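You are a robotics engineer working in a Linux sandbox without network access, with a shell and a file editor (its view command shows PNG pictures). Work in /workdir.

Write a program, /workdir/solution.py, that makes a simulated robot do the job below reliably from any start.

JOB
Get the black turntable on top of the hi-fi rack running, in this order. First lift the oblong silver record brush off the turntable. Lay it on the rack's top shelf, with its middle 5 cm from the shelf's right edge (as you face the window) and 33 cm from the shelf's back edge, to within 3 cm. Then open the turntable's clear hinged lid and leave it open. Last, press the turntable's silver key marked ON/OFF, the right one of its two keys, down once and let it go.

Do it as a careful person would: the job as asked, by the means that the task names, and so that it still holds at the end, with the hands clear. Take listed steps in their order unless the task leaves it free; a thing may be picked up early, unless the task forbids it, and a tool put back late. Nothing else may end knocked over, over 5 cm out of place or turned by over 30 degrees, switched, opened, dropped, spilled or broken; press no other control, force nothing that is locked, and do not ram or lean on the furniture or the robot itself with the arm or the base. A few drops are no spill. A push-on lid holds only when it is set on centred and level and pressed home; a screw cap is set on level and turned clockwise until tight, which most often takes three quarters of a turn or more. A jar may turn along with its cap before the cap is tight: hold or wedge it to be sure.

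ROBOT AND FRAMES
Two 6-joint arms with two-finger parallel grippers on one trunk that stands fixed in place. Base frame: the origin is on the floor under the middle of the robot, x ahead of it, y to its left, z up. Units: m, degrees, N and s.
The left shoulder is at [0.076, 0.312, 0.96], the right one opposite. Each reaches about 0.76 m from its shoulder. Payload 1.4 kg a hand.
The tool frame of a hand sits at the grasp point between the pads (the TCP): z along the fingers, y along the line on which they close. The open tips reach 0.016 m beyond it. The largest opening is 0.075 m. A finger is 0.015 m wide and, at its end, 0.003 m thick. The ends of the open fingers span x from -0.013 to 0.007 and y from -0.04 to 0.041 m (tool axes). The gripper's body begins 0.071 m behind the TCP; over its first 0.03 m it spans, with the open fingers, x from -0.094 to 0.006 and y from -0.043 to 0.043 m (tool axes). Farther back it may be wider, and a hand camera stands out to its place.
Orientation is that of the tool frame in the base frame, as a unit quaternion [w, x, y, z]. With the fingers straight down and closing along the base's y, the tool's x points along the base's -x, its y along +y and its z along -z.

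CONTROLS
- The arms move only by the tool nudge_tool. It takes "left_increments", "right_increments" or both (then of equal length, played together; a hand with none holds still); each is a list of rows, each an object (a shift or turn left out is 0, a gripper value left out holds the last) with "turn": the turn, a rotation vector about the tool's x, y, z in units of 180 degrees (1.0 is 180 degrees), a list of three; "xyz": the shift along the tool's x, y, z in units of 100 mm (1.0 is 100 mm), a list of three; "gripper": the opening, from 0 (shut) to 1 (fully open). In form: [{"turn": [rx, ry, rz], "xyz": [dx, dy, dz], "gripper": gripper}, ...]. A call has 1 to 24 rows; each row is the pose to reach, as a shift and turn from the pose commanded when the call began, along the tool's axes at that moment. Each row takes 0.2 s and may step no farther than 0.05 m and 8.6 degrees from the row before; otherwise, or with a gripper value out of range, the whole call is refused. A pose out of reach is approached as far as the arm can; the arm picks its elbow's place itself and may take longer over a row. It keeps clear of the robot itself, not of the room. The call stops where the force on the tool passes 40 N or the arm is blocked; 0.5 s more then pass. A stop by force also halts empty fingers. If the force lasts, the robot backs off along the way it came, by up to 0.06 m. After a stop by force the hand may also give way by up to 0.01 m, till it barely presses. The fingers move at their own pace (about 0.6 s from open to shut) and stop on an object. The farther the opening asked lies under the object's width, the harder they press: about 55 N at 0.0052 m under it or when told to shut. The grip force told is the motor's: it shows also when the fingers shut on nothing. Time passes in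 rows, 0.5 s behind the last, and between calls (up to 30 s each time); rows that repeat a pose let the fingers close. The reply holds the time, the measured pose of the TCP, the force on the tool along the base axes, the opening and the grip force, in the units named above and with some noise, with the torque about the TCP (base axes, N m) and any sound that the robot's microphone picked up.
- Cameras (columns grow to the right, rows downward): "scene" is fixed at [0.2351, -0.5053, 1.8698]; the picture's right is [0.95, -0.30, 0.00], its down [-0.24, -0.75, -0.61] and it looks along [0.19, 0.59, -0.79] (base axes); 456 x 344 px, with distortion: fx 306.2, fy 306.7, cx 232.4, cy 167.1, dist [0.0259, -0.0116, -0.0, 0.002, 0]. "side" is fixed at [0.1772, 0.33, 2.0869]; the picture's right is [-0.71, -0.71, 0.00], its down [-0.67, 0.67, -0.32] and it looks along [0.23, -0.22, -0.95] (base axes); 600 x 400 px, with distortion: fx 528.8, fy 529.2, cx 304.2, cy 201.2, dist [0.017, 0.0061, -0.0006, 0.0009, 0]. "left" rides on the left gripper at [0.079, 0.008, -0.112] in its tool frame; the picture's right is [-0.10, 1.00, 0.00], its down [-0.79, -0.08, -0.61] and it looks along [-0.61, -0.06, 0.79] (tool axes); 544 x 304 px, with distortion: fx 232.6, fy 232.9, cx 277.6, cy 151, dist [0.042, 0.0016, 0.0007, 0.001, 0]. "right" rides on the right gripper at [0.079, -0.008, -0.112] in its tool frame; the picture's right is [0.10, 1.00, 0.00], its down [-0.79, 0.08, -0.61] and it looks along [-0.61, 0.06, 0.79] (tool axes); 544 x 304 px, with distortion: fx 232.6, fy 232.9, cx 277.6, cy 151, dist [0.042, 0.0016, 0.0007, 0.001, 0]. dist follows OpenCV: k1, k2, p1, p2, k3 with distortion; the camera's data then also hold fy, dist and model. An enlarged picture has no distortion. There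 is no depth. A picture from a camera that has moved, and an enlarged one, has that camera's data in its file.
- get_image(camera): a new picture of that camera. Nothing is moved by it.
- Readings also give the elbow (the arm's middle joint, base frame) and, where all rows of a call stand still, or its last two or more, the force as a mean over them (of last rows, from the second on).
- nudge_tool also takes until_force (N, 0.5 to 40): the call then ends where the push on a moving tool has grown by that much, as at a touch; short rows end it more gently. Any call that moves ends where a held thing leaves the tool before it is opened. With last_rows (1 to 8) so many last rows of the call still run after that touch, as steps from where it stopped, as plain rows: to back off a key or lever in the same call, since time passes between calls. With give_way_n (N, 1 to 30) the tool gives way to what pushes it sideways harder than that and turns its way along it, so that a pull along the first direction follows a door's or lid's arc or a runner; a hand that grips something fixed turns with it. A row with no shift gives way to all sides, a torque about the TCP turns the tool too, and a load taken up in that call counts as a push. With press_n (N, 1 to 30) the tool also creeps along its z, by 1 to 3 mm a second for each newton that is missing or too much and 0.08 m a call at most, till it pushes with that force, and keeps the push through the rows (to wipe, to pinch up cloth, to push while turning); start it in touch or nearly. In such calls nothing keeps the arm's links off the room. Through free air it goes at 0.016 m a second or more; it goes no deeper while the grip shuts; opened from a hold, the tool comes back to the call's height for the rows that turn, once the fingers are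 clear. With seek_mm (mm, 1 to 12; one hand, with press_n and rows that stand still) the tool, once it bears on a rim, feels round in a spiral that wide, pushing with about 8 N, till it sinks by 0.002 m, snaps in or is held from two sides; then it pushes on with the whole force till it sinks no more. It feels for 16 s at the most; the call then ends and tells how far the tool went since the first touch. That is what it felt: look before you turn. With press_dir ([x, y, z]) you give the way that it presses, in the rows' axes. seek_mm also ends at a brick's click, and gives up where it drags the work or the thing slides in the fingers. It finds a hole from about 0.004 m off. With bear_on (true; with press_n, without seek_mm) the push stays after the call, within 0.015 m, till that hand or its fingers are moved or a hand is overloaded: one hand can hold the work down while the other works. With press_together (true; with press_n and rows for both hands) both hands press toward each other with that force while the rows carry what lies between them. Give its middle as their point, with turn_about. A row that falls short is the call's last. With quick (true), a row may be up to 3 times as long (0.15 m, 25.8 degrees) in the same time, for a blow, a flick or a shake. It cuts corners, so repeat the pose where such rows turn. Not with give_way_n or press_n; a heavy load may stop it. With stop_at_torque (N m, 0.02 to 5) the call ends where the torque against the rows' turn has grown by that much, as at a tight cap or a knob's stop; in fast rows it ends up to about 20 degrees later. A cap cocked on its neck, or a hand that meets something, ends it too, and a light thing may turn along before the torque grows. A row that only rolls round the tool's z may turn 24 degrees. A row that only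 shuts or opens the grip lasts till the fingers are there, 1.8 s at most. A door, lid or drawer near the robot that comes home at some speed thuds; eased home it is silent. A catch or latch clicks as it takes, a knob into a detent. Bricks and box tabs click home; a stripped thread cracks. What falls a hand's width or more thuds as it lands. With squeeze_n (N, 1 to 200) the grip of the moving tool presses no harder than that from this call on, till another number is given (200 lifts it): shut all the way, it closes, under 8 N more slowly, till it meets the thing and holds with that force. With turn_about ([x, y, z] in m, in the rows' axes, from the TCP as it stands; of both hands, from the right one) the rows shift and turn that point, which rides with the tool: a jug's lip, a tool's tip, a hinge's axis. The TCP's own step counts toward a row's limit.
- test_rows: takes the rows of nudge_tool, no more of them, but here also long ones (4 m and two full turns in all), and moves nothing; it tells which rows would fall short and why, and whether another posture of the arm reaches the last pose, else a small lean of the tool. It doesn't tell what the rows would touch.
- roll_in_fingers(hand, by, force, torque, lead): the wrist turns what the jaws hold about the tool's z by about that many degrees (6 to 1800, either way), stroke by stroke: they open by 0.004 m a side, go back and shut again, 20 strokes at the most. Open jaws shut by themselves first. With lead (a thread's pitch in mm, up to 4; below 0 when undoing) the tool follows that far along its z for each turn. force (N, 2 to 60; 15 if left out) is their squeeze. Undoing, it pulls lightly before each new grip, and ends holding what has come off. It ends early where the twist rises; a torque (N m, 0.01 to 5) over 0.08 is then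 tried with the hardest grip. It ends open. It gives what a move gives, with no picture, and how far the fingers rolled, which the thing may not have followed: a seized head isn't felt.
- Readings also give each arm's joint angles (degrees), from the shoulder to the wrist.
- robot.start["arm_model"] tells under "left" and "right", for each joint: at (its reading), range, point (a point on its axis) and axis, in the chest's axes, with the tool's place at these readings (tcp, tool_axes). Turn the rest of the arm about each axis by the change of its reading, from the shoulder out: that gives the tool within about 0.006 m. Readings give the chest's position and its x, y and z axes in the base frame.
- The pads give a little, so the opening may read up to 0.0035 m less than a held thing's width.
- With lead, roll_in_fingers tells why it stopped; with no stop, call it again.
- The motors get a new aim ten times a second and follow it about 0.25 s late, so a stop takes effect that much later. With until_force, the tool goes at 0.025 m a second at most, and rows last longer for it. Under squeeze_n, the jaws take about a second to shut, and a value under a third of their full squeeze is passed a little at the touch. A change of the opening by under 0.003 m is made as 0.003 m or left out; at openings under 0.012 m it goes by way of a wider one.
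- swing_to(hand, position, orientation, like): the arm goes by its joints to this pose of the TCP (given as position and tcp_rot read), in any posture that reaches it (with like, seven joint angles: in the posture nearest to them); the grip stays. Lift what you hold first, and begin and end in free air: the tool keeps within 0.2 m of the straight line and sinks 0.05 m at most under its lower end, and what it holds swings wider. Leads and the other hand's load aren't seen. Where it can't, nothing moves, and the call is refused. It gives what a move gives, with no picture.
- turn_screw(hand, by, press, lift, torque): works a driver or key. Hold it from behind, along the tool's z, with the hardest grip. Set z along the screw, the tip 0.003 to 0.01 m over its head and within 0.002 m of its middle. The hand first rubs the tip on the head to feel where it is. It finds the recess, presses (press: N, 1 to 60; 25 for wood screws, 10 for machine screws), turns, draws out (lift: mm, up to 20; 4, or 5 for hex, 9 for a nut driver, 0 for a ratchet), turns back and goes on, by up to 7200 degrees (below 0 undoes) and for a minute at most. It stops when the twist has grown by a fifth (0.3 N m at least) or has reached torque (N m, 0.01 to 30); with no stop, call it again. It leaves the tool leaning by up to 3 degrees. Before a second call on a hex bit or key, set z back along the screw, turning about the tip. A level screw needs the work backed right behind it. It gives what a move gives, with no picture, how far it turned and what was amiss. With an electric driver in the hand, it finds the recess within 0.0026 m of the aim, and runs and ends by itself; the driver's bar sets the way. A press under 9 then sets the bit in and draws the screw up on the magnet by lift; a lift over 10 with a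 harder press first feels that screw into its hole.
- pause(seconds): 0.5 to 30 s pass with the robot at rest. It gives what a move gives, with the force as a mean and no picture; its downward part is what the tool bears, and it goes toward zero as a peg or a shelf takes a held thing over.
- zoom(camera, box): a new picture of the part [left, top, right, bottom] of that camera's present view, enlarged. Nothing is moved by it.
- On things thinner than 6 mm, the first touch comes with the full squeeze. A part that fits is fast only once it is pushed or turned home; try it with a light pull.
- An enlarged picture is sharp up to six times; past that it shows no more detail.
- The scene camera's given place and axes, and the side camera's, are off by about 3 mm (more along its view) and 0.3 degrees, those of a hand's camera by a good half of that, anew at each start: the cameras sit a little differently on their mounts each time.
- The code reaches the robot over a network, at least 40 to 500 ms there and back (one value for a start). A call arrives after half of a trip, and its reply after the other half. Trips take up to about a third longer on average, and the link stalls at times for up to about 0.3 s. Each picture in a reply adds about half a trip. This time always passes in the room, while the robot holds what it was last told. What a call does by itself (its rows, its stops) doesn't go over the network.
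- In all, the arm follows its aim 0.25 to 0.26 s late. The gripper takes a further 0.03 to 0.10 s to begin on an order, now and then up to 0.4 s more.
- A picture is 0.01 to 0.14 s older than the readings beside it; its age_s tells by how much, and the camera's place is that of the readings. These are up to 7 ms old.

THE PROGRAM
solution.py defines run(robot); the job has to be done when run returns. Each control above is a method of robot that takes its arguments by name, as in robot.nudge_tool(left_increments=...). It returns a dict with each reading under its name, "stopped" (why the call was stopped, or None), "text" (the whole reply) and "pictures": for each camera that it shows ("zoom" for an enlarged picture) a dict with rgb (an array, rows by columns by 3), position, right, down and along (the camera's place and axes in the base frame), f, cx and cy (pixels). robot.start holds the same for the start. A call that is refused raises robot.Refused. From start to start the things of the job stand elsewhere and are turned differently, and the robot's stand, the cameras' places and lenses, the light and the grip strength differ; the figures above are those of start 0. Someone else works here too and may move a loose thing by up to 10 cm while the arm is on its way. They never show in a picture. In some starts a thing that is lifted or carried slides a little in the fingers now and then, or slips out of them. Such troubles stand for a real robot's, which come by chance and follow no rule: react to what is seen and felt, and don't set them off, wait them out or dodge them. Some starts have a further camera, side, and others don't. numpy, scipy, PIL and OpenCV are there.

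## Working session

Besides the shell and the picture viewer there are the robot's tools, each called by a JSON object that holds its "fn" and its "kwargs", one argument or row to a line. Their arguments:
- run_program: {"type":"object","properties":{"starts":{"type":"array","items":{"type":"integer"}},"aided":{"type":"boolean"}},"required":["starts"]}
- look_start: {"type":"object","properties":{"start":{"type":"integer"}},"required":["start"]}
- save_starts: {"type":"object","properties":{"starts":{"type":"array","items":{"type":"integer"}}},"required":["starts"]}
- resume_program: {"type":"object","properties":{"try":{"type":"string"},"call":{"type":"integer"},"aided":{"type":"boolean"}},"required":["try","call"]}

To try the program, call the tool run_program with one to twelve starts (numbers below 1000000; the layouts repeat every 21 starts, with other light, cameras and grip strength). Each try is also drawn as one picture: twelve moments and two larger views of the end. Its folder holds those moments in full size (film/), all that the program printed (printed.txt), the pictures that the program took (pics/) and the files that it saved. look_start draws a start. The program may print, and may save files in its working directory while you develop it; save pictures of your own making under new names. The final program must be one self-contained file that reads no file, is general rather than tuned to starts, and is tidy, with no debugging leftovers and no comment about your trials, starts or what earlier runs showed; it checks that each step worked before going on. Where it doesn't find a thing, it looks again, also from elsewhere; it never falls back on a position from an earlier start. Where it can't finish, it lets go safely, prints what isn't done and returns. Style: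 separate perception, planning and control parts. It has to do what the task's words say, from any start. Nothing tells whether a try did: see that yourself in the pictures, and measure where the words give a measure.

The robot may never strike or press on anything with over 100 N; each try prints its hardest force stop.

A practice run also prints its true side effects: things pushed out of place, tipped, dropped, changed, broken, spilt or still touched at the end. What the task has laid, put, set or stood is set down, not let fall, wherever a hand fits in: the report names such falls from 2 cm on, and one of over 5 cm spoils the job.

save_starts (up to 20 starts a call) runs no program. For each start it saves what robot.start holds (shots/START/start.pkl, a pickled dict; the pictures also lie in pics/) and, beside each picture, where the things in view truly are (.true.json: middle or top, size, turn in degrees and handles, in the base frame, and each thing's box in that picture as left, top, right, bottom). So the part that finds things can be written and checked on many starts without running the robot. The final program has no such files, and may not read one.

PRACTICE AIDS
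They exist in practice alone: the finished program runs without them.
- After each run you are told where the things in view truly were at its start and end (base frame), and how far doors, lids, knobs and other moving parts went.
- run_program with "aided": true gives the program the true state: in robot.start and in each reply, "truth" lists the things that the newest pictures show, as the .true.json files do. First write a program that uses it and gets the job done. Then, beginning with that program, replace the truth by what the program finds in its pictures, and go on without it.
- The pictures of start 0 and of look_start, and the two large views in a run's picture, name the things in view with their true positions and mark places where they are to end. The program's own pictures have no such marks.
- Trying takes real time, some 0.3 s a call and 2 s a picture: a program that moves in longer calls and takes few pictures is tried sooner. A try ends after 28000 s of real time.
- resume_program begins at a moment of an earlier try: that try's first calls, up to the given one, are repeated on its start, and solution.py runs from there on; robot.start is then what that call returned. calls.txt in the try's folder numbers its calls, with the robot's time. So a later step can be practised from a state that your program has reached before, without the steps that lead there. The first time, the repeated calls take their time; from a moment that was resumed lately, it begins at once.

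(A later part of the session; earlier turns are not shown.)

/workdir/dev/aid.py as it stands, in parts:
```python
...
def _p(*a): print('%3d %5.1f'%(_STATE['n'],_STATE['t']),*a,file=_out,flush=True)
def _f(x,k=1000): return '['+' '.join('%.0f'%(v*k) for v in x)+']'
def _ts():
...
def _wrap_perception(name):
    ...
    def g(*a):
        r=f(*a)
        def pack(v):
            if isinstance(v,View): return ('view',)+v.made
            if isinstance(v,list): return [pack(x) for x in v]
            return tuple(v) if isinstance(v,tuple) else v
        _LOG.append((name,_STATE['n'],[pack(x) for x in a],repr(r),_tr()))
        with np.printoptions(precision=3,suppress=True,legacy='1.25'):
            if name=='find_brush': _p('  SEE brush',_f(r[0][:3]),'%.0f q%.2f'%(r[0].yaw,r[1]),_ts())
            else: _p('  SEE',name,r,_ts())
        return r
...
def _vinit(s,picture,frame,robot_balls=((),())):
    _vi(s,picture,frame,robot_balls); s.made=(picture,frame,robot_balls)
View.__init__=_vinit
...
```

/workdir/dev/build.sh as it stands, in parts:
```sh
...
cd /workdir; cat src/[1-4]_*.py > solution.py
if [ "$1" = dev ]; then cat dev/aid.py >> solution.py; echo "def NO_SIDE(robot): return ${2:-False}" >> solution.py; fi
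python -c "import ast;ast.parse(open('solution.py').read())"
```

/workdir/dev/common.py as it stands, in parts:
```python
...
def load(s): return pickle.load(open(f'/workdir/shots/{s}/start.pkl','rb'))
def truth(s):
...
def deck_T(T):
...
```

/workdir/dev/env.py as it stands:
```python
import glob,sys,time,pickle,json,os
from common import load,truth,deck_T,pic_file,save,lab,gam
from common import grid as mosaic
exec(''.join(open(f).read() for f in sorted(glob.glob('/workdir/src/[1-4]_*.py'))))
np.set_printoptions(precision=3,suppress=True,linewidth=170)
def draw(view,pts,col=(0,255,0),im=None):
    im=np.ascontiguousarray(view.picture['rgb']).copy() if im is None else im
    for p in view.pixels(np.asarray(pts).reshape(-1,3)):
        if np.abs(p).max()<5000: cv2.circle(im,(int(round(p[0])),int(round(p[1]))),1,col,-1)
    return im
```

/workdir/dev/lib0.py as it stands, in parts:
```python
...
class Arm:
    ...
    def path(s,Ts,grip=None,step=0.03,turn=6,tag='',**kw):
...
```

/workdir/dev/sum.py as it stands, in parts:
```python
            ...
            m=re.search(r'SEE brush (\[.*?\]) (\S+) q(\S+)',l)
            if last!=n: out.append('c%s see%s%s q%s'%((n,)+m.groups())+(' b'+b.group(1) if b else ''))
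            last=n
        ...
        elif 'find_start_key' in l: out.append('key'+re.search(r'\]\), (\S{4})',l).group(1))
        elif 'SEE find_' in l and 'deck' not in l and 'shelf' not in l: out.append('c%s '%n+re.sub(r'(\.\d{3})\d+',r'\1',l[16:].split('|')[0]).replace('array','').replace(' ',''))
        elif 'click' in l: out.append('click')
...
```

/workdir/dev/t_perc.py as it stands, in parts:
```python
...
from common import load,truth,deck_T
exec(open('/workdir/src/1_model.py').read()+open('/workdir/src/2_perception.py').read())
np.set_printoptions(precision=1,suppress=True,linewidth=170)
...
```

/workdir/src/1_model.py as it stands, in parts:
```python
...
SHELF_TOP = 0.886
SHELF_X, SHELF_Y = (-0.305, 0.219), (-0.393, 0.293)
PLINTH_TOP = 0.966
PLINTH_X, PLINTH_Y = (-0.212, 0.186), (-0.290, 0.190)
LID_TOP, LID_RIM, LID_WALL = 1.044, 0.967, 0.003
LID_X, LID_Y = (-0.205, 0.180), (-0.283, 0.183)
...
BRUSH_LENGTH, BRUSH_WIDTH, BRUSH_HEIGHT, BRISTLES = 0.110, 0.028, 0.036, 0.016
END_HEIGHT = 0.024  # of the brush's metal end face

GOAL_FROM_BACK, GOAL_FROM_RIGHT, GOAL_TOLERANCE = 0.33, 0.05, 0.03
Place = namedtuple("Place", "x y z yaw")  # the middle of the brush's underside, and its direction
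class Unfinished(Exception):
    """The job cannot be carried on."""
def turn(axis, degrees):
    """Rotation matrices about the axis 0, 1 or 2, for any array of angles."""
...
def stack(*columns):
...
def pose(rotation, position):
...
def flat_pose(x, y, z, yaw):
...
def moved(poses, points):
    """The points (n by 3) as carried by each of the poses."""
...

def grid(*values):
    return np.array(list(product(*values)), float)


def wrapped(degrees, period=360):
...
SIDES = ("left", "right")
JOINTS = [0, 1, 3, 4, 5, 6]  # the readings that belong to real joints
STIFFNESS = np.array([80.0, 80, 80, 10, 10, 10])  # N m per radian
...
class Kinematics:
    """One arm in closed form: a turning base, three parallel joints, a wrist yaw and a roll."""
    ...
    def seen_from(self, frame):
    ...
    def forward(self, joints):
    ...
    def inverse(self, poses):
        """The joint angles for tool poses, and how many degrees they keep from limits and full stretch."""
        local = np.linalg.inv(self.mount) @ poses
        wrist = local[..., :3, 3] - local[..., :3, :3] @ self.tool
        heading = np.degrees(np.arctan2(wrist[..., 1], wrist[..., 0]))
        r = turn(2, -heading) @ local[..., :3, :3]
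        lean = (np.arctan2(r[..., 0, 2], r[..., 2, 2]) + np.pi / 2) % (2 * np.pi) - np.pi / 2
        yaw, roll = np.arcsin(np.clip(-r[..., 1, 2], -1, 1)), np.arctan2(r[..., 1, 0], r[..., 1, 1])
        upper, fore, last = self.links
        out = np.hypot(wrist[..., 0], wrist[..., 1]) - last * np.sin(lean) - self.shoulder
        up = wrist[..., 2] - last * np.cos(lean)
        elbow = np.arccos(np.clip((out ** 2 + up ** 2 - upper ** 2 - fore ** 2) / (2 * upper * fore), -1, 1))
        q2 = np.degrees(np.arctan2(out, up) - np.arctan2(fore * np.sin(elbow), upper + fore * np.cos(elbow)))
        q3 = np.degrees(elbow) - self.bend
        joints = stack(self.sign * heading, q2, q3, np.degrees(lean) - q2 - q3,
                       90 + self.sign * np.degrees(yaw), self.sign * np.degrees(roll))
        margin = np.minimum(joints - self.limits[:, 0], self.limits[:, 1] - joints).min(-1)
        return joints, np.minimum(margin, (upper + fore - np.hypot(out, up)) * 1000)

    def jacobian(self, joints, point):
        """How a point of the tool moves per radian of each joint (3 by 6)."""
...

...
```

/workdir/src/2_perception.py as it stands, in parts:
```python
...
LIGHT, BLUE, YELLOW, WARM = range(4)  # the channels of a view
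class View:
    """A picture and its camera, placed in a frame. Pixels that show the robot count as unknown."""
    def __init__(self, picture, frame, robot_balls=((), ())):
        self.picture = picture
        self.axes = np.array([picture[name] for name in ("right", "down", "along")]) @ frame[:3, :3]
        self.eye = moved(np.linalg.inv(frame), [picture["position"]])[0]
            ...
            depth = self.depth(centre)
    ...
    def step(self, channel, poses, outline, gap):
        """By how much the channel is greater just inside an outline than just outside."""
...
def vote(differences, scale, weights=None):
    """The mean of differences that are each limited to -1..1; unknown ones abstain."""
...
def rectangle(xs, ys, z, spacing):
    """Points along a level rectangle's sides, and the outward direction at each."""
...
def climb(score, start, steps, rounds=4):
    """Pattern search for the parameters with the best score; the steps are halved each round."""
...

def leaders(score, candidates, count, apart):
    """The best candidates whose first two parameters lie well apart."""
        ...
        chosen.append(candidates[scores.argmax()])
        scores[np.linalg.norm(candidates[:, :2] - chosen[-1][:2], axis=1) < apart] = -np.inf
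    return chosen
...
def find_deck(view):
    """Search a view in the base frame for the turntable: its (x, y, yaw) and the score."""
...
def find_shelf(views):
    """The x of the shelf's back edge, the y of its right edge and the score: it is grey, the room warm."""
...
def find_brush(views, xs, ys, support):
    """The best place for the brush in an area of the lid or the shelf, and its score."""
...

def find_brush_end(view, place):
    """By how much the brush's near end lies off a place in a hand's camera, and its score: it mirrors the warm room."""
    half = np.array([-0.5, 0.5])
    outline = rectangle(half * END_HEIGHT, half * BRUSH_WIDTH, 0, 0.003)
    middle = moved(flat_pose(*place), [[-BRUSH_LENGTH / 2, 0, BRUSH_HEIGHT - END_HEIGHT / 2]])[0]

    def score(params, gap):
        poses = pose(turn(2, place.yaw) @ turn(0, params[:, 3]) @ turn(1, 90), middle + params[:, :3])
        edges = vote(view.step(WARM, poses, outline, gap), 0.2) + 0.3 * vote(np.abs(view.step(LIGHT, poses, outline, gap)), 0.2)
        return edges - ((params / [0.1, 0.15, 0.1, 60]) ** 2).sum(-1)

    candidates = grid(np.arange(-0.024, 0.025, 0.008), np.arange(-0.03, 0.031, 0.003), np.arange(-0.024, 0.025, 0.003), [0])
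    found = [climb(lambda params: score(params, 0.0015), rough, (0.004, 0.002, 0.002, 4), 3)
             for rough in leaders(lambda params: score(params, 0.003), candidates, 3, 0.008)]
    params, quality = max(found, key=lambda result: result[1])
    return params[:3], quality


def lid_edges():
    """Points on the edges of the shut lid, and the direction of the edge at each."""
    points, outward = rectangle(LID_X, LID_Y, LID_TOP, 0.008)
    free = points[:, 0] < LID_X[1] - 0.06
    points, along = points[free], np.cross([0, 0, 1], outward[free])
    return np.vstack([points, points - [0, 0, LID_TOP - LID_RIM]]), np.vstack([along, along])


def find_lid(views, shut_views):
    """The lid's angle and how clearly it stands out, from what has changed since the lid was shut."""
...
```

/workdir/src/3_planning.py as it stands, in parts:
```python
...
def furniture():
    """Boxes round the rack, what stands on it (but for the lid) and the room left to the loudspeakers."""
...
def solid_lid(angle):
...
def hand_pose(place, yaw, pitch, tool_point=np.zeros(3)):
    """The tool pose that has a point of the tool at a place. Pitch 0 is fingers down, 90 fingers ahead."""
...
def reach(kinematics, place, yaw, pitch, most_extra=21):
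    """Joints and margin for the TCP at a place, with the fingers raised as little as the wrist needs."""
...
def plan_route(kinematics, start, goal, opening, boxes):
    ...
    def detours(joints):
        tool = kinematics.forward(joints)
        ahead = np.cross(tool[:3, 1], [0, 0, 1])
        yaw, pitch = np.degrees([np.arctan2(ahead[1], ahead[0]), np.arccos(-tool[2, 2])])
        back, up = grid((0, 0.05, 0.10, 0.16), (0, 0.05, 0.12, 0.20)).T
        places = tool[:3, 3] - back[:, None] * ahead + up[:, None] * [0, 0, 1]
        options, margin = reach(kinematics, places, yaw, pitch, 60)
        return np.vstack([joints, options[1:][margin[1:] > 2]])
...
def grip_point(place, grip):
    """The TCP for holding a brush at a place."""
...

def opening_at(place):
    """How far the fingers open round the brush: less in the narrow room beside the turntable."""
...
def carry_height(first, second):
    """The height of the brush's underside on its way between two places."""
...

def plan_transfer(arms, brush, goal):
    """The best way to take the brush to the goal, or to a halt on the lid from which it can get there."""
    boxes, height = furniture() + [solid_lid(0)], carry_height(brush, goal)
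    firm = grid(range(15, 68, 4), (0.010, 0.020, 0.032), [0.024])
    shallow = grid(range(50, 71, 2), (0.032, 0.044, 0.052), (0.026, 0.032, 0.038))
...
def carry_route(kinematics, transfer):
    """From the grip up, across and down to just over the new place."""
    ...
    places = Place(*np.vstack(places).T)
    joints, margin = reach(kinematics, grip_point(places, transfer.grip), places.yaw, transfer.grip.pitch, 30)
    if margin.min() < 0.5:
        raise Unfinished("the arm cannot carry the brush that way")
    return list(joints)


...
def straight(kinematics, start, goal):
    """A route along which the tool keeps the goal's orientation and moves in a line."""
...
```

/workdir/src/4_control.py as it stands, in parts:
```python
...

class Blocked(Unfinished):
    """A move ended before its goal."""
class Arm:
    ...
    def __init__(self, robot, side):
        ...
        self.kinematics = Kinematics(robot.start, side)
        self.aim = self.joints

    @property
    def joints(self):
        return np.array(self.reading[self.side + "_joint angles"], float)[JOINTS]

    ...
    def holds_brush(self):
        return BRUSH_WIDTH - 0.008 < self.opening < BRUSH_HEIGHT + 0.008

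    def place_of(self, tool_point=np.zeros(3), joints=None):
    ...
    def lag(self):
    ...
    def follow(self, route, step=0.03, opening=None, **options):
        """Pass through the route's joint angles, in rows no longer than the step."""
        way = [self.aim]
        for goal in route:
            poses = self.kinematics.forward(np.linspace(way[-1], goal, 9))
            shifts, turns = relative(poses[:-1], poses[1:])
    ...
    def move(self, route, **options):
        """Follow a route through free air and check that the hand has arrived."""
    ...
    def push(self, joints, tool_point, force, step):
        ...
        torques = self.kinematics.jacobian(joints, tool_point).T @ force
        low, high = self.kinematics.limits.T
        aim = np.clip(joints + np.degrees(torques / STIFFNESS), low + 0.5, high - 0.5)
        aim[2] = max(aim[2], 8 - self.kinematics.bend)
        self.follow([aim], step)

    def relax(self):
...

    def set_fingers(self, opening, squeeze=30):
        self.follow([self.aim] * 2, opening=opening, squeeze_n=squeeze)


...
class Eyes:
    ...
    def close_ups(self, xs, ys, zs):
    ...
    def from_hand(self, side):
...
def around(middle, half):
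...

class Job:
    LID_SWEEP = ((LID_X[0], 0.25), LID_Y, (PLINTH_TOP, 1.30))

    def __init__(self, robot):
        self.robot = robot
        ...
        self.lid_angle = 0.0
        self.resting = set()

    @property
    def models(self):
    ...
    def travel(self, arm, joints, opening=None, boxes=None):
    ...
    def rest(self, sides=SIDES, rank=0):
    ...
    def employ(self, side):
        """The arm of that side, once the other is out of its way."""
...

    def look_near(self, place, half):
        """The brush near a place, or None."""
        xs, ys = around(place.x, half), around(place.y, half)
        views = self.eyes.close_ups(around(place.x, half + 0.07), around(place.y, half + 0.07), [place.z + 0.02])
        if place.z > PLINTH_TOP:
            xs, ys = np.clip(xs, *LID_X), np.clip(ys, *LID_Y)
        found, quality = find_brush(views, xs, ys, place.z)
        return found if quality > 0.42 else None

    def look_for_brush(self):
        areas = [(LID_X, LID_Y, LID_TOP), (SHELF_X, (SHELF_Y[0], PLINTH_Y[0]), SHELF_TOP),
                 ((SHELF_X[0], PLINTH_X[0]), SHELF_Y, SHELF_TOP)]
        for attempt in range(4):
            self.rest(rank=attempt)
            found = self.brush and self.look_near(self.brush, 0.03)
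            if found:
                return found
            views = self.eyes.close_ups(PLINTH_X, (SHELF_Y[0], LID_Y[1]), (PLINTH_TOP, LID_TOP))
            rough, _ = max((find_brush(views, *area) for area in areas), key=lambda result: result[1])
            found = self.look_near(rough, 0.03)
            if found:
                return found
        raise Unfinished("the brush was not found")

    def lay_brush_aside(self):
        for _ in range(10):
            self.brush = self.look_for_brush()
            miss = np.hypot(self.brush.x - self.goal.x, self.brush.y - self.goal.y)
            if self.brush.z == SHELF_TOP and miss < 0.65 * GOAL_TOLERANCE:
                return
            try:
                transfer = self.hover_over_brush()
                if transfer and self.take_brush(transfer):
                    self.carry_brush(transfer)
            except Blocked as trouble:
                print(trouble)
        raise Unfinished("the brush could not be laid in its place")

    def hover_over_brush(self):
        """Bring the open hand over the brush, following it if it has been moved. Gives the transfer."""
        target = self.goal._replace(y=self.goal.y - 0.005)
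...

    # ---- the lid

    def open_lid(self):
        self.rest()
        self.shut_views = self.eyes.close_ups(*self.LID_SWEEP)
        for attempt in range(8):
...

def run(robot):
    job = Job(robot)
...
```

```bash
cd /workdir/dev && cat > t_all.py <<'E'
from env import *
def balls(S,frame):
    b=[Kinematics(S,k).seen_from(frame).balls(np.array(S[k+'_joint angles'])[JOINTS],0.075) for k in SIDES]
    return np.vstack([x[0] for x in b]),np.r_[b[0][1],b[1][1]]
rows=[]
for s in sorted(int(x) for x in os.listdir('/workdir/shots')):
    if s<int(sys.argv[1]): continue
    S=load(s); T=truth(s); M=deck_T(T); b=T['carbon record brush']; bc=moved(np.linalg.inv(M),[b['centre']])[0]
    out=''
    for c in('scene','side'):
        if c not in S['pictures']: continue
        v=View(S['pictures'][c],np.eye(4),balls(S,np.eye(4))); p,q=find_deck(v)
        F=flat_pose(p[0],p[1],0,p[2]); E=np.linalg.inv(M)@F
        v=View(S['pictures'][c],F,balls(S,F))
        bk,rt,sq=find_shelf([v])
        B,bq=find_brush([v],LID_X,LID_Y,LID_TOP)
        r=[E[0,3]*1e3,E[1,3]*1e3,np.degrees(np.arctan2(E[1,0],E[0,0])),q,(bk-SHELF_X[1])*1e3,(rt-SHELF_Y[0])*1e3,sq,(B.x-bc[0])*1e3,(B.y-bc[1])*1e3,B.yaw,bq]
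        rows.append(r); out+=' | '+(str(v.eye.round(2)) if c=='scene' else '')+' %.0f %.0f %.1f q%.1f sh %.0f %.0f q%.1f br %.0f %.0f %.0f q%.2f'%tuple(r)
    print('%6d'%s,out)
rows=np.array(rows); print(rows.mean(0),rows.std(0))
E
python t_all.py 100; python - <<'E'
from env import *
E=[]
for s in sorted(int(x) for x in os.listdir('/workdir/shots')):
    S=load(s); M=deck_T(truth(s)); E.append(np.r_[s,View(S['pictures']['scene'],M).eye,View(S['pictures']['side'],M).eye])
E=np.array(E); print(E[np.argsort(-E[:,2])][:10]); print(E[np.argsort(-E[:,1])][:5]); print(E.min(0),E.max(0))
E
```

```text
   100  | [-0.32 -1.14  1.98] 4 -9 -0.9 q1.5 sh -2 2 q0.9 br -3 -4 0 q0.67 |  0 -5 -0.1 q2.1 sh 2 -1 q1.0 br 1 -0 -1 q0.76
   101  | [-0.63  0.12  1.96] 3 -4 0.0 q1.4 sh -1 -2 q1.0 br -0 -3 -2 q0.61 |  1 -2 -0.2 q2.0 sh -3 1 q1.0 br -1 -4 0 q0.63
   102  | [ 0.37 -0.47  1.96] -2 3 0.2 q1.5 sh 1 -0 q0.9 br 2 0 -4 q0.58 |  -4 4 0.0 q2.0 sh -1 2 q0.8 br 2 0 0 q0.73
   103  | [-0.57  0.25  1.94] 7 -6 -0.5 q1.6 sh -4 -0 q1.0 br 3 -1 -2 q0.66 |  -7 0 0.0 q1.7 sh 4 -3 q1.0 br 2 1 0 q0.73
   104  | [-0.12 -0.8   1.86] -1 -5 0.2 q1.9 sh 4 -4 q0.8 br 2 0 -4 q0.61 |  -3 1 0.0 q2.0 sh 2 2 q1.1 br 1 -1 0 q0.69
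   105  | [ 0.08 -1.    1.64] -14 -2 0.6 q1.2 sh 4 -2 q1.1 br 2 4 0 q0.57 |  -1 -5 0.1 q2.0 sh 2 1 q1.2 br 2 -0 2 q0.61
   106  | [-0.62  0.15  1.95] -3 5 -1.0 q1.4 sh -15 3 q1.0 br -0 0 0 q0.65 |  -2 -2 -0.6 q2.2 sh -3 4 q1.0 br 0 2 1 q0.75
   107  | [-0.23 -0.76  1.9 ] -2 1 0.2 q2.0 sh -1 1 q0.9 br 1 -0 -2 q0.65 |  0 -2 -0.1 q2.1 sh 1 -0 q1.1 br 2 1 0 q0.80
   108  | [-0.8   0.29  2.21] 5 0 -0.9 q1.5 sh -4 3 q1.1 br 3 3 0 q0.65 |  -2 3 0.0 q1.8 sh -0 -5 q1.1 br 2 -1 -0 q0.73
   109  | [-0.38 -0.72  1.94] -3 10 0.1 q1.8 sh -0 2 q0.8 br 1 0 -0 q0.68 |  -0 -1 -0.1 q1.8 sh 1 1 q1.1 br 0 1 2 q0.59
500000  | [-0.16 -0.86  1.85] 3 2 0.1 q1.8 sh -1 2 q0.9 br -1 2 -1 q0.56 |  -1 -2 -0.4 q2.0 sh -2 -5 q0.9 br 1 0 0 q0.75
500001  | [-0.02 -0.96  2.24] 6 4 -0.4 q1.6 sh -4 -0 q1.0 br -2 -1 0 q0.59 |  5 -1 0.2 q2.2 sh 2 2 q1.1 br 1 0 0 q0.73
500002  | [ 0.34 -0.9   1.64] 0 6 -0.1 q1.0 sh 1 -0 q0.9 br -1 -1 0 q0.53 |  2 0 -0.2 q2.2 sh -0 1 q1.0 br -2 0 0 q0.76
500003  | [-0.42 -0.79  1.82] 1 6 0.5 q1.4 sh -8 -3 q0.7 br 1 1 -1 q0.56 |  0 3 0.1 q1.9 sh 1 2 q1.1 br 2 -3 0 q0.69
500004  | [-0.35 -1.07  2.12] -0 -1 0.0 q1.5 sh 4 -0 q0.8 br 2 2 -3 q0.51 |  -6 3 0.2 q1.7 sh 3 4 q1.2 br 4 -2 2 q0.67
900010  | [-0.02 -0.72  1.97] 8 3 -0.2 q1.8 sh -0 -0 q1.0 br -2 0 -1 q0.59 |  -3 -1 0.1 q1.8 sh -1 2 q0.7 br 3 1 -0 q0.69
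900011  | [-0.51 -0.77  1.79] 2 5 -0.4 q1.5 sh -2 2 q0.8 br 2 1 0 q0.57 |  -2 -2 0.0 q2.0 sh -0 -2 q0.9 br 2 0 0 q0.76
900012  | [-0.43 -0.76  1.88] -3 -1 -0.2 q1.3 sh -4 -0 q0.7 br 1 1 -1 q0.53 |  -1 -1 0.2 q1.8 sh 2 -0 q0.7 br -0 -1 -2 q0.61
900013  | [0.54 0.14 1.8 ] 7 2 -0.6 q1.2 sh -0 3 q0.7 br -5 -3 1 q0.59 |  0 5 -0.1 q2.1 sh 1 -1 q1.1 br 1 -0 2 q0.59
900014  | [-0.38 -1.03  2.15] -3 5 -0.4 q1.9 sh 1 2 q0.7 br 2 1 -2 q0.61 |  0 -3 0.2 q2.0 sh 2 -0 q1.2 br 1 -5 -0 q0.64
[-0.095  0.264 -0.103  1.761 -0.45   0.35   0.949  0.655 -0.442 -0.388  0.648] [4.102 3.86  0.36  0.302 3.478 2.22  0.143 1.828 1.851 1.349 0.074]
[[    23.        -0.789      0.393      2.173      0.079     -0.194      2.107]
 [    26.        -0.824      0.305      2.2        0.102      0.056      2.097]
 [   108.        -0.792      0.303      2.212     -0.215     -0.155      2.126]
 [   103.        -0.559      0.245      1.941      0.199     -0.338      2.051]
 [    32.        -0.54       0.23       1.966     -0.324     -0.342      2.112]
 [   106.        -0.617      0.162      1.953     -0.038     -0.302      2.135]
 [     5.        -0.687      0.152      1.909     -0.304     -0.406      2.102]
 [900013.         0.551      0.135      1.803     -0.165     -0.432      2.095]
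 [   101.        -0.631      0.114      1.963     -0.009      0.141      2.093]
 [    37.         0.591      0.074      1.776     -0.155     -0.464      2.083]]
[[    37.         0.591      0.074      1.776     -0.155     -0.464      2.083]
 [900013.         0.551      0.135      1.803     -0.165     -0.432      2.095]
 [    29.         0.45      -0.011      1.932     -0.171     -0.01       2.15 ]
 [   102.         0.369     -0.464      1.96      -0.221     -0.251      2.141]
 [    16.         0.357     -0.573      1.854     -0.404     -0.364      2.087]]
[ 0.    -0.824 -1.24   1.635 -0.503 -0.476  2.051] [900014.         0.591      0.393      2.237      0.199      0.172      2.151]
```

```bash
cd /workdir && python - <<'E'
p='src/1_model.py'; s=open(p).read()
s=s.replace('''END_HEIGHT = 0.024  # of the brush's metal end face
''','''BRUSH_END = (0.0225, 0.026)  # the height and width of its metal end face
''')
open(p,'w').write(s)

p='src/2_perception.py'; s=open(p).read()
a=s.index('def find_brush_end'); b=s.index('def lid_edges')
s=s[:a]+'''def find_brush_end(view, place):
    """How far off a place a hand's camera sees the brush's near end, and the score: it mirrors the warm room."""
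    half = np.array([-0.5, 0.5])
    outline = rectangle(half * BRUSH_END[0], half * BRUSH_END[1], 0, 0.003)
    middle = moved(flat_pose(*place), [[-BRUSH_LENGTH / 2, 0, BRUSH_HEIGHT - BRUSH_END[0] / 2]])[0]

    def score(params, gap):
        poses = pose(turn(2, place.yaw) @ turn(0, params[:, 3]) @ turn(1, 90), middle + params[:, :3])
        warmer, lighter = (view.step(channel, poses, outline, gap) for channel in (WARM, LIGHT))
        fit = (vote(warmer, 0.2) + 0.3 * vote(np.abs(lighter), 0.2)) / np.maximum(np.isfinite(warmer).mean(-1), 0.75)
        return fit - ((params / [0.1, 0.15, 0.1, 60]) ** 2).sum(-1)

    candidates = grid(np.arange(-0.024, 0.025, 0.008), np.arange(-0.03, 0.031, 0.003), np.arange(-0.024, 0.025, 0.003), [0])
    found = [climb(lambda params: score(params, 0.0015), rough, (0.004, 0.002, 0.002, 4), 3)
             for rough in leaders(lambda params: score(params, 0.003), candidates, 3, 0.008)]
    params, quality = max(found, key=lambda result: result[1])
    return params[:3], quality


def brush_slid(before, after, place):
    """Whether the held brush has left its spot in the hand's camera between two views."""
    as_if_unmoved = View({**before.picture, "rgb": after.picture["rgb"]}, before.frame)
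    (first, first_quality), (second, second_quality) = (find_brush_end(view, place) for view in (before, as_if_unmoved))
    return first_quality > 0.65 and (second_quality < 0.55 or abs(second[2] - first[2]) > 0.009)


'''+s[b:]
s=s.replace('''        self.picture = picture
''','''        self.picture, self.frame = picture, frame
''')
open(p,'w').write(s)
E
cat > dev/t_end.py <<'E'
from env import *
ims=[]; half=np.array([-0.5,0.5]); neg=[]; pos=[]
for d in sorted(sum([glob.glob('/workdir/runs/'+g) for g in sys.argv[2:]],[])):
    if not os.path.exists(d+'/log.pkl') or '015_start29' in d: continue
    L=pickle.load(open(d+'/log.pkl','rb')); ref=None; k=0
    for name,n,a,r,t in L:
        if name!='hand' or a[2]<0.01: continue
        _,pic,frame,_=a[0]; T=a[1]; place=Place(*a[3]); hy=np.degrees(np.arctan2(-T[0,1],T[1,1]))
        if a[2]>0.045:
            view=View(pic,frame); place=place._replace(yaw=hy+wrapped(place.yaw-hy,180))
            sh,q=find_brush_end(view,place); pos.append(np.r_[sh*1000,q])
            neg+=[find_brush_end(view,place._replace(y=place.y+dy))[1] for dy in(-0.08,0.08)]
print(np.array(pos).round(2).T); print(np.sort(neg).round(2))
E
cd dev; python t_end.py H '01[345]*'
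```

```text
[[  2.     5.     7.     0.    -5.     7.     9.     1.    -1.   -13.     4.    -2.     4.     1.     0.     3.    44.     5.  ]
 [ -5.5   -4.5  -18.5    9.     2.5    3.5   -0.5   -0.5   -5.5  -17.5    2.5   -3.    -6.     3.5    6.    -1.    41.5   -4.  ]
 [  4.5   11.    -6.     5.5   -4.5   -1.     4.5    2.5    7.5    2.     7.5    3.     4.5    2.5    3.     7.     4.5    4.  ]
 [  0.86   0.88   0.77   0.96   0.89   0.92   0.83   0.92   0.75   0.81   0.88   0.91   0.94   0.94   0.92   0.92   0.57   0.81]]
[0.26 0.26 0.32 0.33 0.33 0.38 0.39 0.4  0.41 0.41 0.43 0.43 0.44 0.45 0.45 0.45 0.47 0.47 0.47 0.48 0.49 0.51 0.51 0.51 0.52 0.53 0.53 0.54 0.56 0.58 0.58 0.58 0.61
 0.62 0.64 0.64]
```

```bash
cd /workdir && python - <<'E'
p='src/2_perception.py'; s=open(p).read()
s=s.replace("first_quality > 0.65 and (second_quality < 0.55 or","first_quality > 0.7 and (second_quality < 0.6 or")
open(p,'w').write(s)

p='src/1_model.py'; s=open(p).read()
s=s.replace('''def grid(*values):''','''def heading(tool):
    """The yaw of a hand whose fingers close along a level line."""
    return np.degrees(np.arctan2(-tool[0, 1], tool[1, 1]))


def apart(first, second):
    return np.hypot(first.x - second.x, first.y - second.y)


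def grid(*values):''')
open(p,'w').write(s)

p='src/2_perception.py'; s=open(p).read()
s=s.replace("def leaders(score, candidates, count, apart):","def leaders(score, candidates, count, spacing):").replace("axis=1) < apart] = -np.inf","axis=1) < spacing] = -np.inf")
open(p,'w').write(s)

p='src/1_model.py'; s=open(p).read()
s=s.replace("heading = np.degrees(np.arctan2(wrist[..., 1], wrist[..., 0]))\n        r = turn(2, -heading)","bearing = np.degrees(np.arctan2(wrist[..., 1], wrist[..., 0]))\n        r = turn(2, -bearing)").replace("stack(self.sign * heading, q2","stack(self.sign * bearing, q2")
s=s.replace('''    def jacobian(self''','''    def limited(self, joints):
        """The nearest joint angles within the limits, with the elbow short of straight."""
        low, high = self.limits.T + [[0.5], [-0.5]]
        low[2] = max(low[2], 8 - self.bend)
        return np.clip(joints, low, high)

    def jacobian(self''')
open(p,'w').write(s)

p='src/3_planning.py'; s=open(p).read()
s=s.replace('''        ahead = np.cross(tool[:3, 1], [0, 0, 1])
        yaw, pitch = np.degrees([np.arctan2(ahead[1], ahead[0]), np.arccos(-tool[2, 2])])
        back, up = grid((0, 0.05, 0.10, 0.16), (0, 0.05, 0.12, 0.20)).T
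        places = tool[:3, 3] - back[:, None] * ahead + up[:, None] * [0, 0, 1]
''','''        yaw, pitch = heading(tool), np.degrees(np.arccos(-tool[2, 2]))
        places = tool[:3, 3] + grid((0, -0.05, -0.10, -0.16), [0], (0, 0.05, 0.12, 0.20)) @ turn(2, yaw).T
''')
s=s.replace('''def opening_at(place):''','''def place_below(tool, grip):
    """Where a held brush comes to stand when it is lowered."""
    yaw = heading(tool)
    x, y, _ = tool[:3, 3] + turn(2, yaw) @ [grip.along, 0, 0]
    over_lid = LID_X[0] < x < LID_X[1] and LID_Y[0] < y < LID_Y[1]
    return Place(x, y, LID_TOP if over_lid else SHELF_TOP, yaw)


def corrected(transfer, offset):
    """The transfer for a hand that is off by what its camera has seen; part of that lasts till it puts down."""
    take, put = transfer.take, transfer.put
    return transfer._replace(take=Place(*np.add(take, [*offset, 0])),
                             put=put._replace(y=put.y + np.clip(0.6 * offset[1], -0.01, 0.01)))


def opening_at(place):''')
s=s.replace('''def plan_transfer(arms, brush, goal):
    """The best way to take the brush to the goal, or to a halt on the lid from which it can get there."""
    boxes, height = furniture() + [solid_lid(0)], carry_height(brush, goal)
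''','''def plan_transfer(arms, brush, goal, lid_angle):
    """The best way to take the brush to the goal, or to a halt on the lid from which it can get there."""
    boxes, height = furniture() + [solid_lid(lid_angle)], carry_height(brush, goal)
''')
s=s.replace('''    joints, margin = reach(kinematics, grip_point(places, transfer.grip), places.yaw, transfer.grip.pitch, 30)
    if margin.min() < 0.5:
        raise Unfinished("the arm cannot carry the brush that way")
    return list(joints)
''','''    return reach(kinematics, grip_point(places, transfer.grip), places.yaw, transfer.grip.pitch, 30)[0]
''')
open(p,'w').write(s)

p='src/4_control.py'; s=open(p).read()
s=s.replace('''        self.aim = self.joints

    @property
    def joints''','''        self.aim = self.joints
        self.grip = None  # how the fingers have been shut on the brush

    @property
    def joints''')
s=s.replace('''        return BRUSH_WIDTH - 0.008 < self.opening < BRUSH_HEIGHT + 0.008
''','''        return self.grip is not None and BRUSH_WIDTH - 0.008 < self.opening < BRUSH_HEIGHT + 0.008
''')
s=s.replace('''        for goal in route:
            poses''','''        for goal in self.kinematics.limited(route):
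            poses''')
s=s.replace('''        low, high = self.kinematics.limits.T
        aim = np.clip(joints + np.degrees(torques / STIFFNESS), low + 0.5, high - 0.5)
        aim[2] = max(aim[2], 8 - self.kinematics.bend)
        self.follow([aim], step)
''','''        self.follow([joints + np.degrees(torques / STIFFNESS)], step)
''')
s=s.replace('''    def set_fingers(self, opening, squeeze=30):
        self.follow([self.aim] * 2, opening=opening, squeeze_n=squeeze)
''','''    def take(self, grip):
        self.grip = grip
        self.follow([self.aim] * 2, opening=0, squeeze_n=30)

    def release(self, opening):
        self.follow([self.aim] * 2, opening=opening)
        self.grip = None
''')
s=s.replace('''        self.resting = set()
''','''        self.resting = set()
        self.misses = []  # places at which a hand has not found the brush
''')
a=s.index('    def look_near(self'); b=s.index('    # ---- the lid')
s=s[:a]+'''    def look_near(self, place, half):
        """The brush near a place, or None."""
        views = self.eyes.close_ups(around(place.x, half + 0.07), around(place.y, half + 0.07), [place.z + 0.02])
        xs, ys, support = ON_LID if place.z > PLINTH_TOP else ON_SHELF
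        found, quality = find_brush(views, np.clip(around(place.x, half), *xs), np.clip(around(place.y, half), *ys), support)
        return found if quality > 0.42 else None

    def look_for_brush(self):
        """Search the shut lid and the shelf beside it. Places that have proved empty come last."""
        for attempt in range(4):
            self.rest(rank=attempt)
            views = self.eyes.close_ups(PLINTH_X, (SHELF_Y[0], LID_Y[1]), (SHELF_TOP, LID_TOP))
            areas = [ON_SHELF] if self.lid_angle else [ON_LID, ON_SHELF]
            found = [self.look_near(find_brush(views, *area)[0], 0.03) for area in areas]
            if any(found):
                return min(filter(None, found), key=self.misses_at)
        raise Unfinished("the brush was not found")

    def misses_at(self, place):
        return sum(miss.z == place.z and apart(miss, place) < 0.015 for miss in self.misses)

    def brush_offset(self, arm):
        """How far off its supposed place the hand's camera sees the brush, or None."""
        yaw = heading(arm.kinematics.forward(arm.joints))
        facing = self.brush._replace(yaw=yaw + wrapped(self.brush.yaw - yaw, 180))
        offset, quality = find_brush_end(self.eyes.from_hand(arm.side), facing)
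        return offset if quality > 0.7 else None

    def lay_brush_aside(self):
        found = self.brush
        for _ in range(12):
            self.brush = found or self.look_for_brush()
            if self.brush.z == SHELF_TOP and apart(self.brush, self.goal) < 0.65 * GOAL_TOLERANCE:
                return
            try:
                found = self.shift_brush()
            except Blocked as trouble:
                print(trouble)
                self.let_go()
                found = None
        raise Unfinished("the brush could not be laid in its place")

    def keep_brush_in_place(self):
        self.rest()
        seen = self.look_near(self.brush, 0.03) or self.look_near(self.brush, 0.12)
        if seen and apart(seen, self.goal) > 0.8 * GOAL_TOLERANCE:
            self.brush = seen
            self.lay_brush_aside()

    def shift_brush(self):
        """Take the brush toward the goal. Gives its new place, or None if it has to be searched for."""
        target = self.goal._replace(x=self.goal.x - 0.007, y=self.goal.y - 0.005)  # the hand yields as it touches down
        transfer = plan_transfer(self.models, self.brush, target, self.lid_angle)
        arm = self.employ(transfer.side)
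        self.travel(arm, carry_route(arm.kinematics, transfer)[0], opening_at(self.brush))
        offset = self.brush_offset(arm)
        if offset is not None:
            transfer = corrected(transfer, offset)
        is_there = offset is not None or self.misses_at(self.brush)  # or the fixed cameras have seen it there twice
        if not (is_there and self.take_brush(arm, transfer)):
            self.misses.append(self.brush)
            return None
        if not self.carry_brush(arm, transfer):
            return None
        stands = self.brush_offset(arm) is not None
        self.rest()
        return self.look_near(self.brush, 0.04) or (self.brush if stands else None)

    def take_brush(self, arm, transfer):
        take, grip = transfer.take, transfer.grip
        hover = carry_route(arm.kinematics, transfer)[0]
        low = arm.kinematics.inverse(hand_pose(grip_point(take, grip), take.yaw, grip.pitch))[0]
        arm.follow([hover, hover, low], 0.012)
        if arm.lag()[2] < 0.018:
            arm.take(grip)
            if arm.holds_brush:
                return True
            arm.release(opening_at(take))
        arm.move([hover], step=0.015)
        return False

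    def carry_brush(self, arm, transfer):
        """Lift the brush, carry it and set it down: where it was, if it has slid. Gives False if it was lost."""
        route = carry_route(arm.kinematics, transfer)
        before = self.eyes.from_hand(arm.side)
        try:
            arm.move(route[:1], step=0.015)
            if brush_slid(before, self.eyes.from_hand(arm.side), transfer.take):
                print("the brush has slid in the fingers")
            elif arm.holds_brush:
                arm.move(route[1:], step=0.02)
        except Blocked as trouble:
            print(trouble)
            nearest = np.abs(route - arm.joints).max(1).argmin()
            arm.move(route[nearest::-1], step=0.02)
        held = arm.holds_brush
        self.let_go()
        return held

    def let_go(self):
        for arm in self.arms.values():
            if arm.holds_brush:
                self.set_down(arm)
            arm.grip = None

    def set_down(self, arm):
        """Lower the brush till it stands, which shows in the hand no longer sinking; let go and rise."""
        hover, grip = arm.aim, arm.grip
        self.brush = place = place_below(arm.kinematics.forward(hover), grip)
        point, level = grip_point(place, grip), arm.place_of()[2]
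        for height in np.arange(min(arm.place_of(joints=hover)[2], level) - point[2] - 0.004, -0.04, -0.006):
            try:
                arm.follow([reach(arm.kinematics, point + [0, 0, height], place.yaw, grip.pitch)[0]], 0.004)
            except Blocked:
                break
            before, level = level, arm.place_of()[2]
            if before - level < 0.002 and arm.lag()[2] > 0.012 + 0.4 * np.clip(level - point[2], 0, 0.03):
                break
        arm.relax()
        arm.release(0.052)
        arm.move([hover], step=0.015)

'''+s[b:]
s=s.replace('''class Job:
    LID_SWEEP = ((LID_X[0], 0.25), LID_Y, (PLINTH_TOP, 1.30))

''','''class Job:
''').replace("self.LID_SWEEP","LID_SWEEP")
s=s.replace('''class Blocked(Unfinished):''','''ON_LID = (LID_X, LID_Y, LID_TOP)  # the two areas in which the brush may lie
ON_SHELF = (SHELF_X, (SHELF_Y[0], PLINTH_Y[0]), SHELF_TOP)
LID_SWEEP = ((LID_X[0], 0.25), LID_Y, (PLINTH_TOP, 1.30))  # the room through which the lid swings


class Blocked(Unfinished):''')
a=s.index('def run(robot)')
s=s[:a].rstrip()+'''

    def give_up(self):
        try:
            self.let_go()
            self.rest()
        except (Unfinished, self.robot.Refused) as trouble:
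            print(f"The arms stay where they are: {trouble}.")


def run(robot):
    job = Job(robot)
    steps = [("find the turntable", job.survey),
             ("lay the brush on the shelf", job.lay_brush_aside),
             ("open the lid", job.open_lid),
             ("check the brush", job.keep_brush_in_place),
             ("press the ON/OFF key", job.switch_on),
             ("check the brush at the end", job.keep_brush_in_place)]
    for done, (_, step) in enumerate(steps):
        try:
            step()
        except (Unfinished, robot.Refused) as trouble:
            print(f"Stopped: {trouble}. Not done: {', '.join(name for name, _ in steps[done:])}.")
            job.give_up()
            return
    print("Done: the brush lies on the shelf, the lid is open and the turntable runs.")
'''
open(p,'w').write(s)

p='dev/aid.py'; s=open(p).read()
s=s.replace("s.made=(picture,frame,robot_balls)","s.made=(picture,frame,robot_balls)")
s=s.replace("            else: _p('  SEE',name,r,_ts())","            elif name=='find_brush_end': _p('  SEE',name,_f(r[0]).replace(' ',','),'q%.2f'%r[1],_ts())\n            else: _p('  SEE',name,r,_ts())")
open(p,'w').write(s)
p='dev/sum.py'; s=open(p).read()
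s=s.replace("        elif 'SEE find_' in l","        elif 'find_brush_end' in l: out.append('e'+''.join(l.split('find_brush_end')[1].split()[:2]))\n        elif 'brush_slid' in l: out.append('SLID' if 'True' in l else '')\n        elif 'SEE find_' in l")
s=s.replace("if last!=n: out.append","if last!=n and float(m.group(3))>0.33: out.append")
open(p,'w').write(s)
E
dev/build.sh dev True
```

```text
(no output)
```

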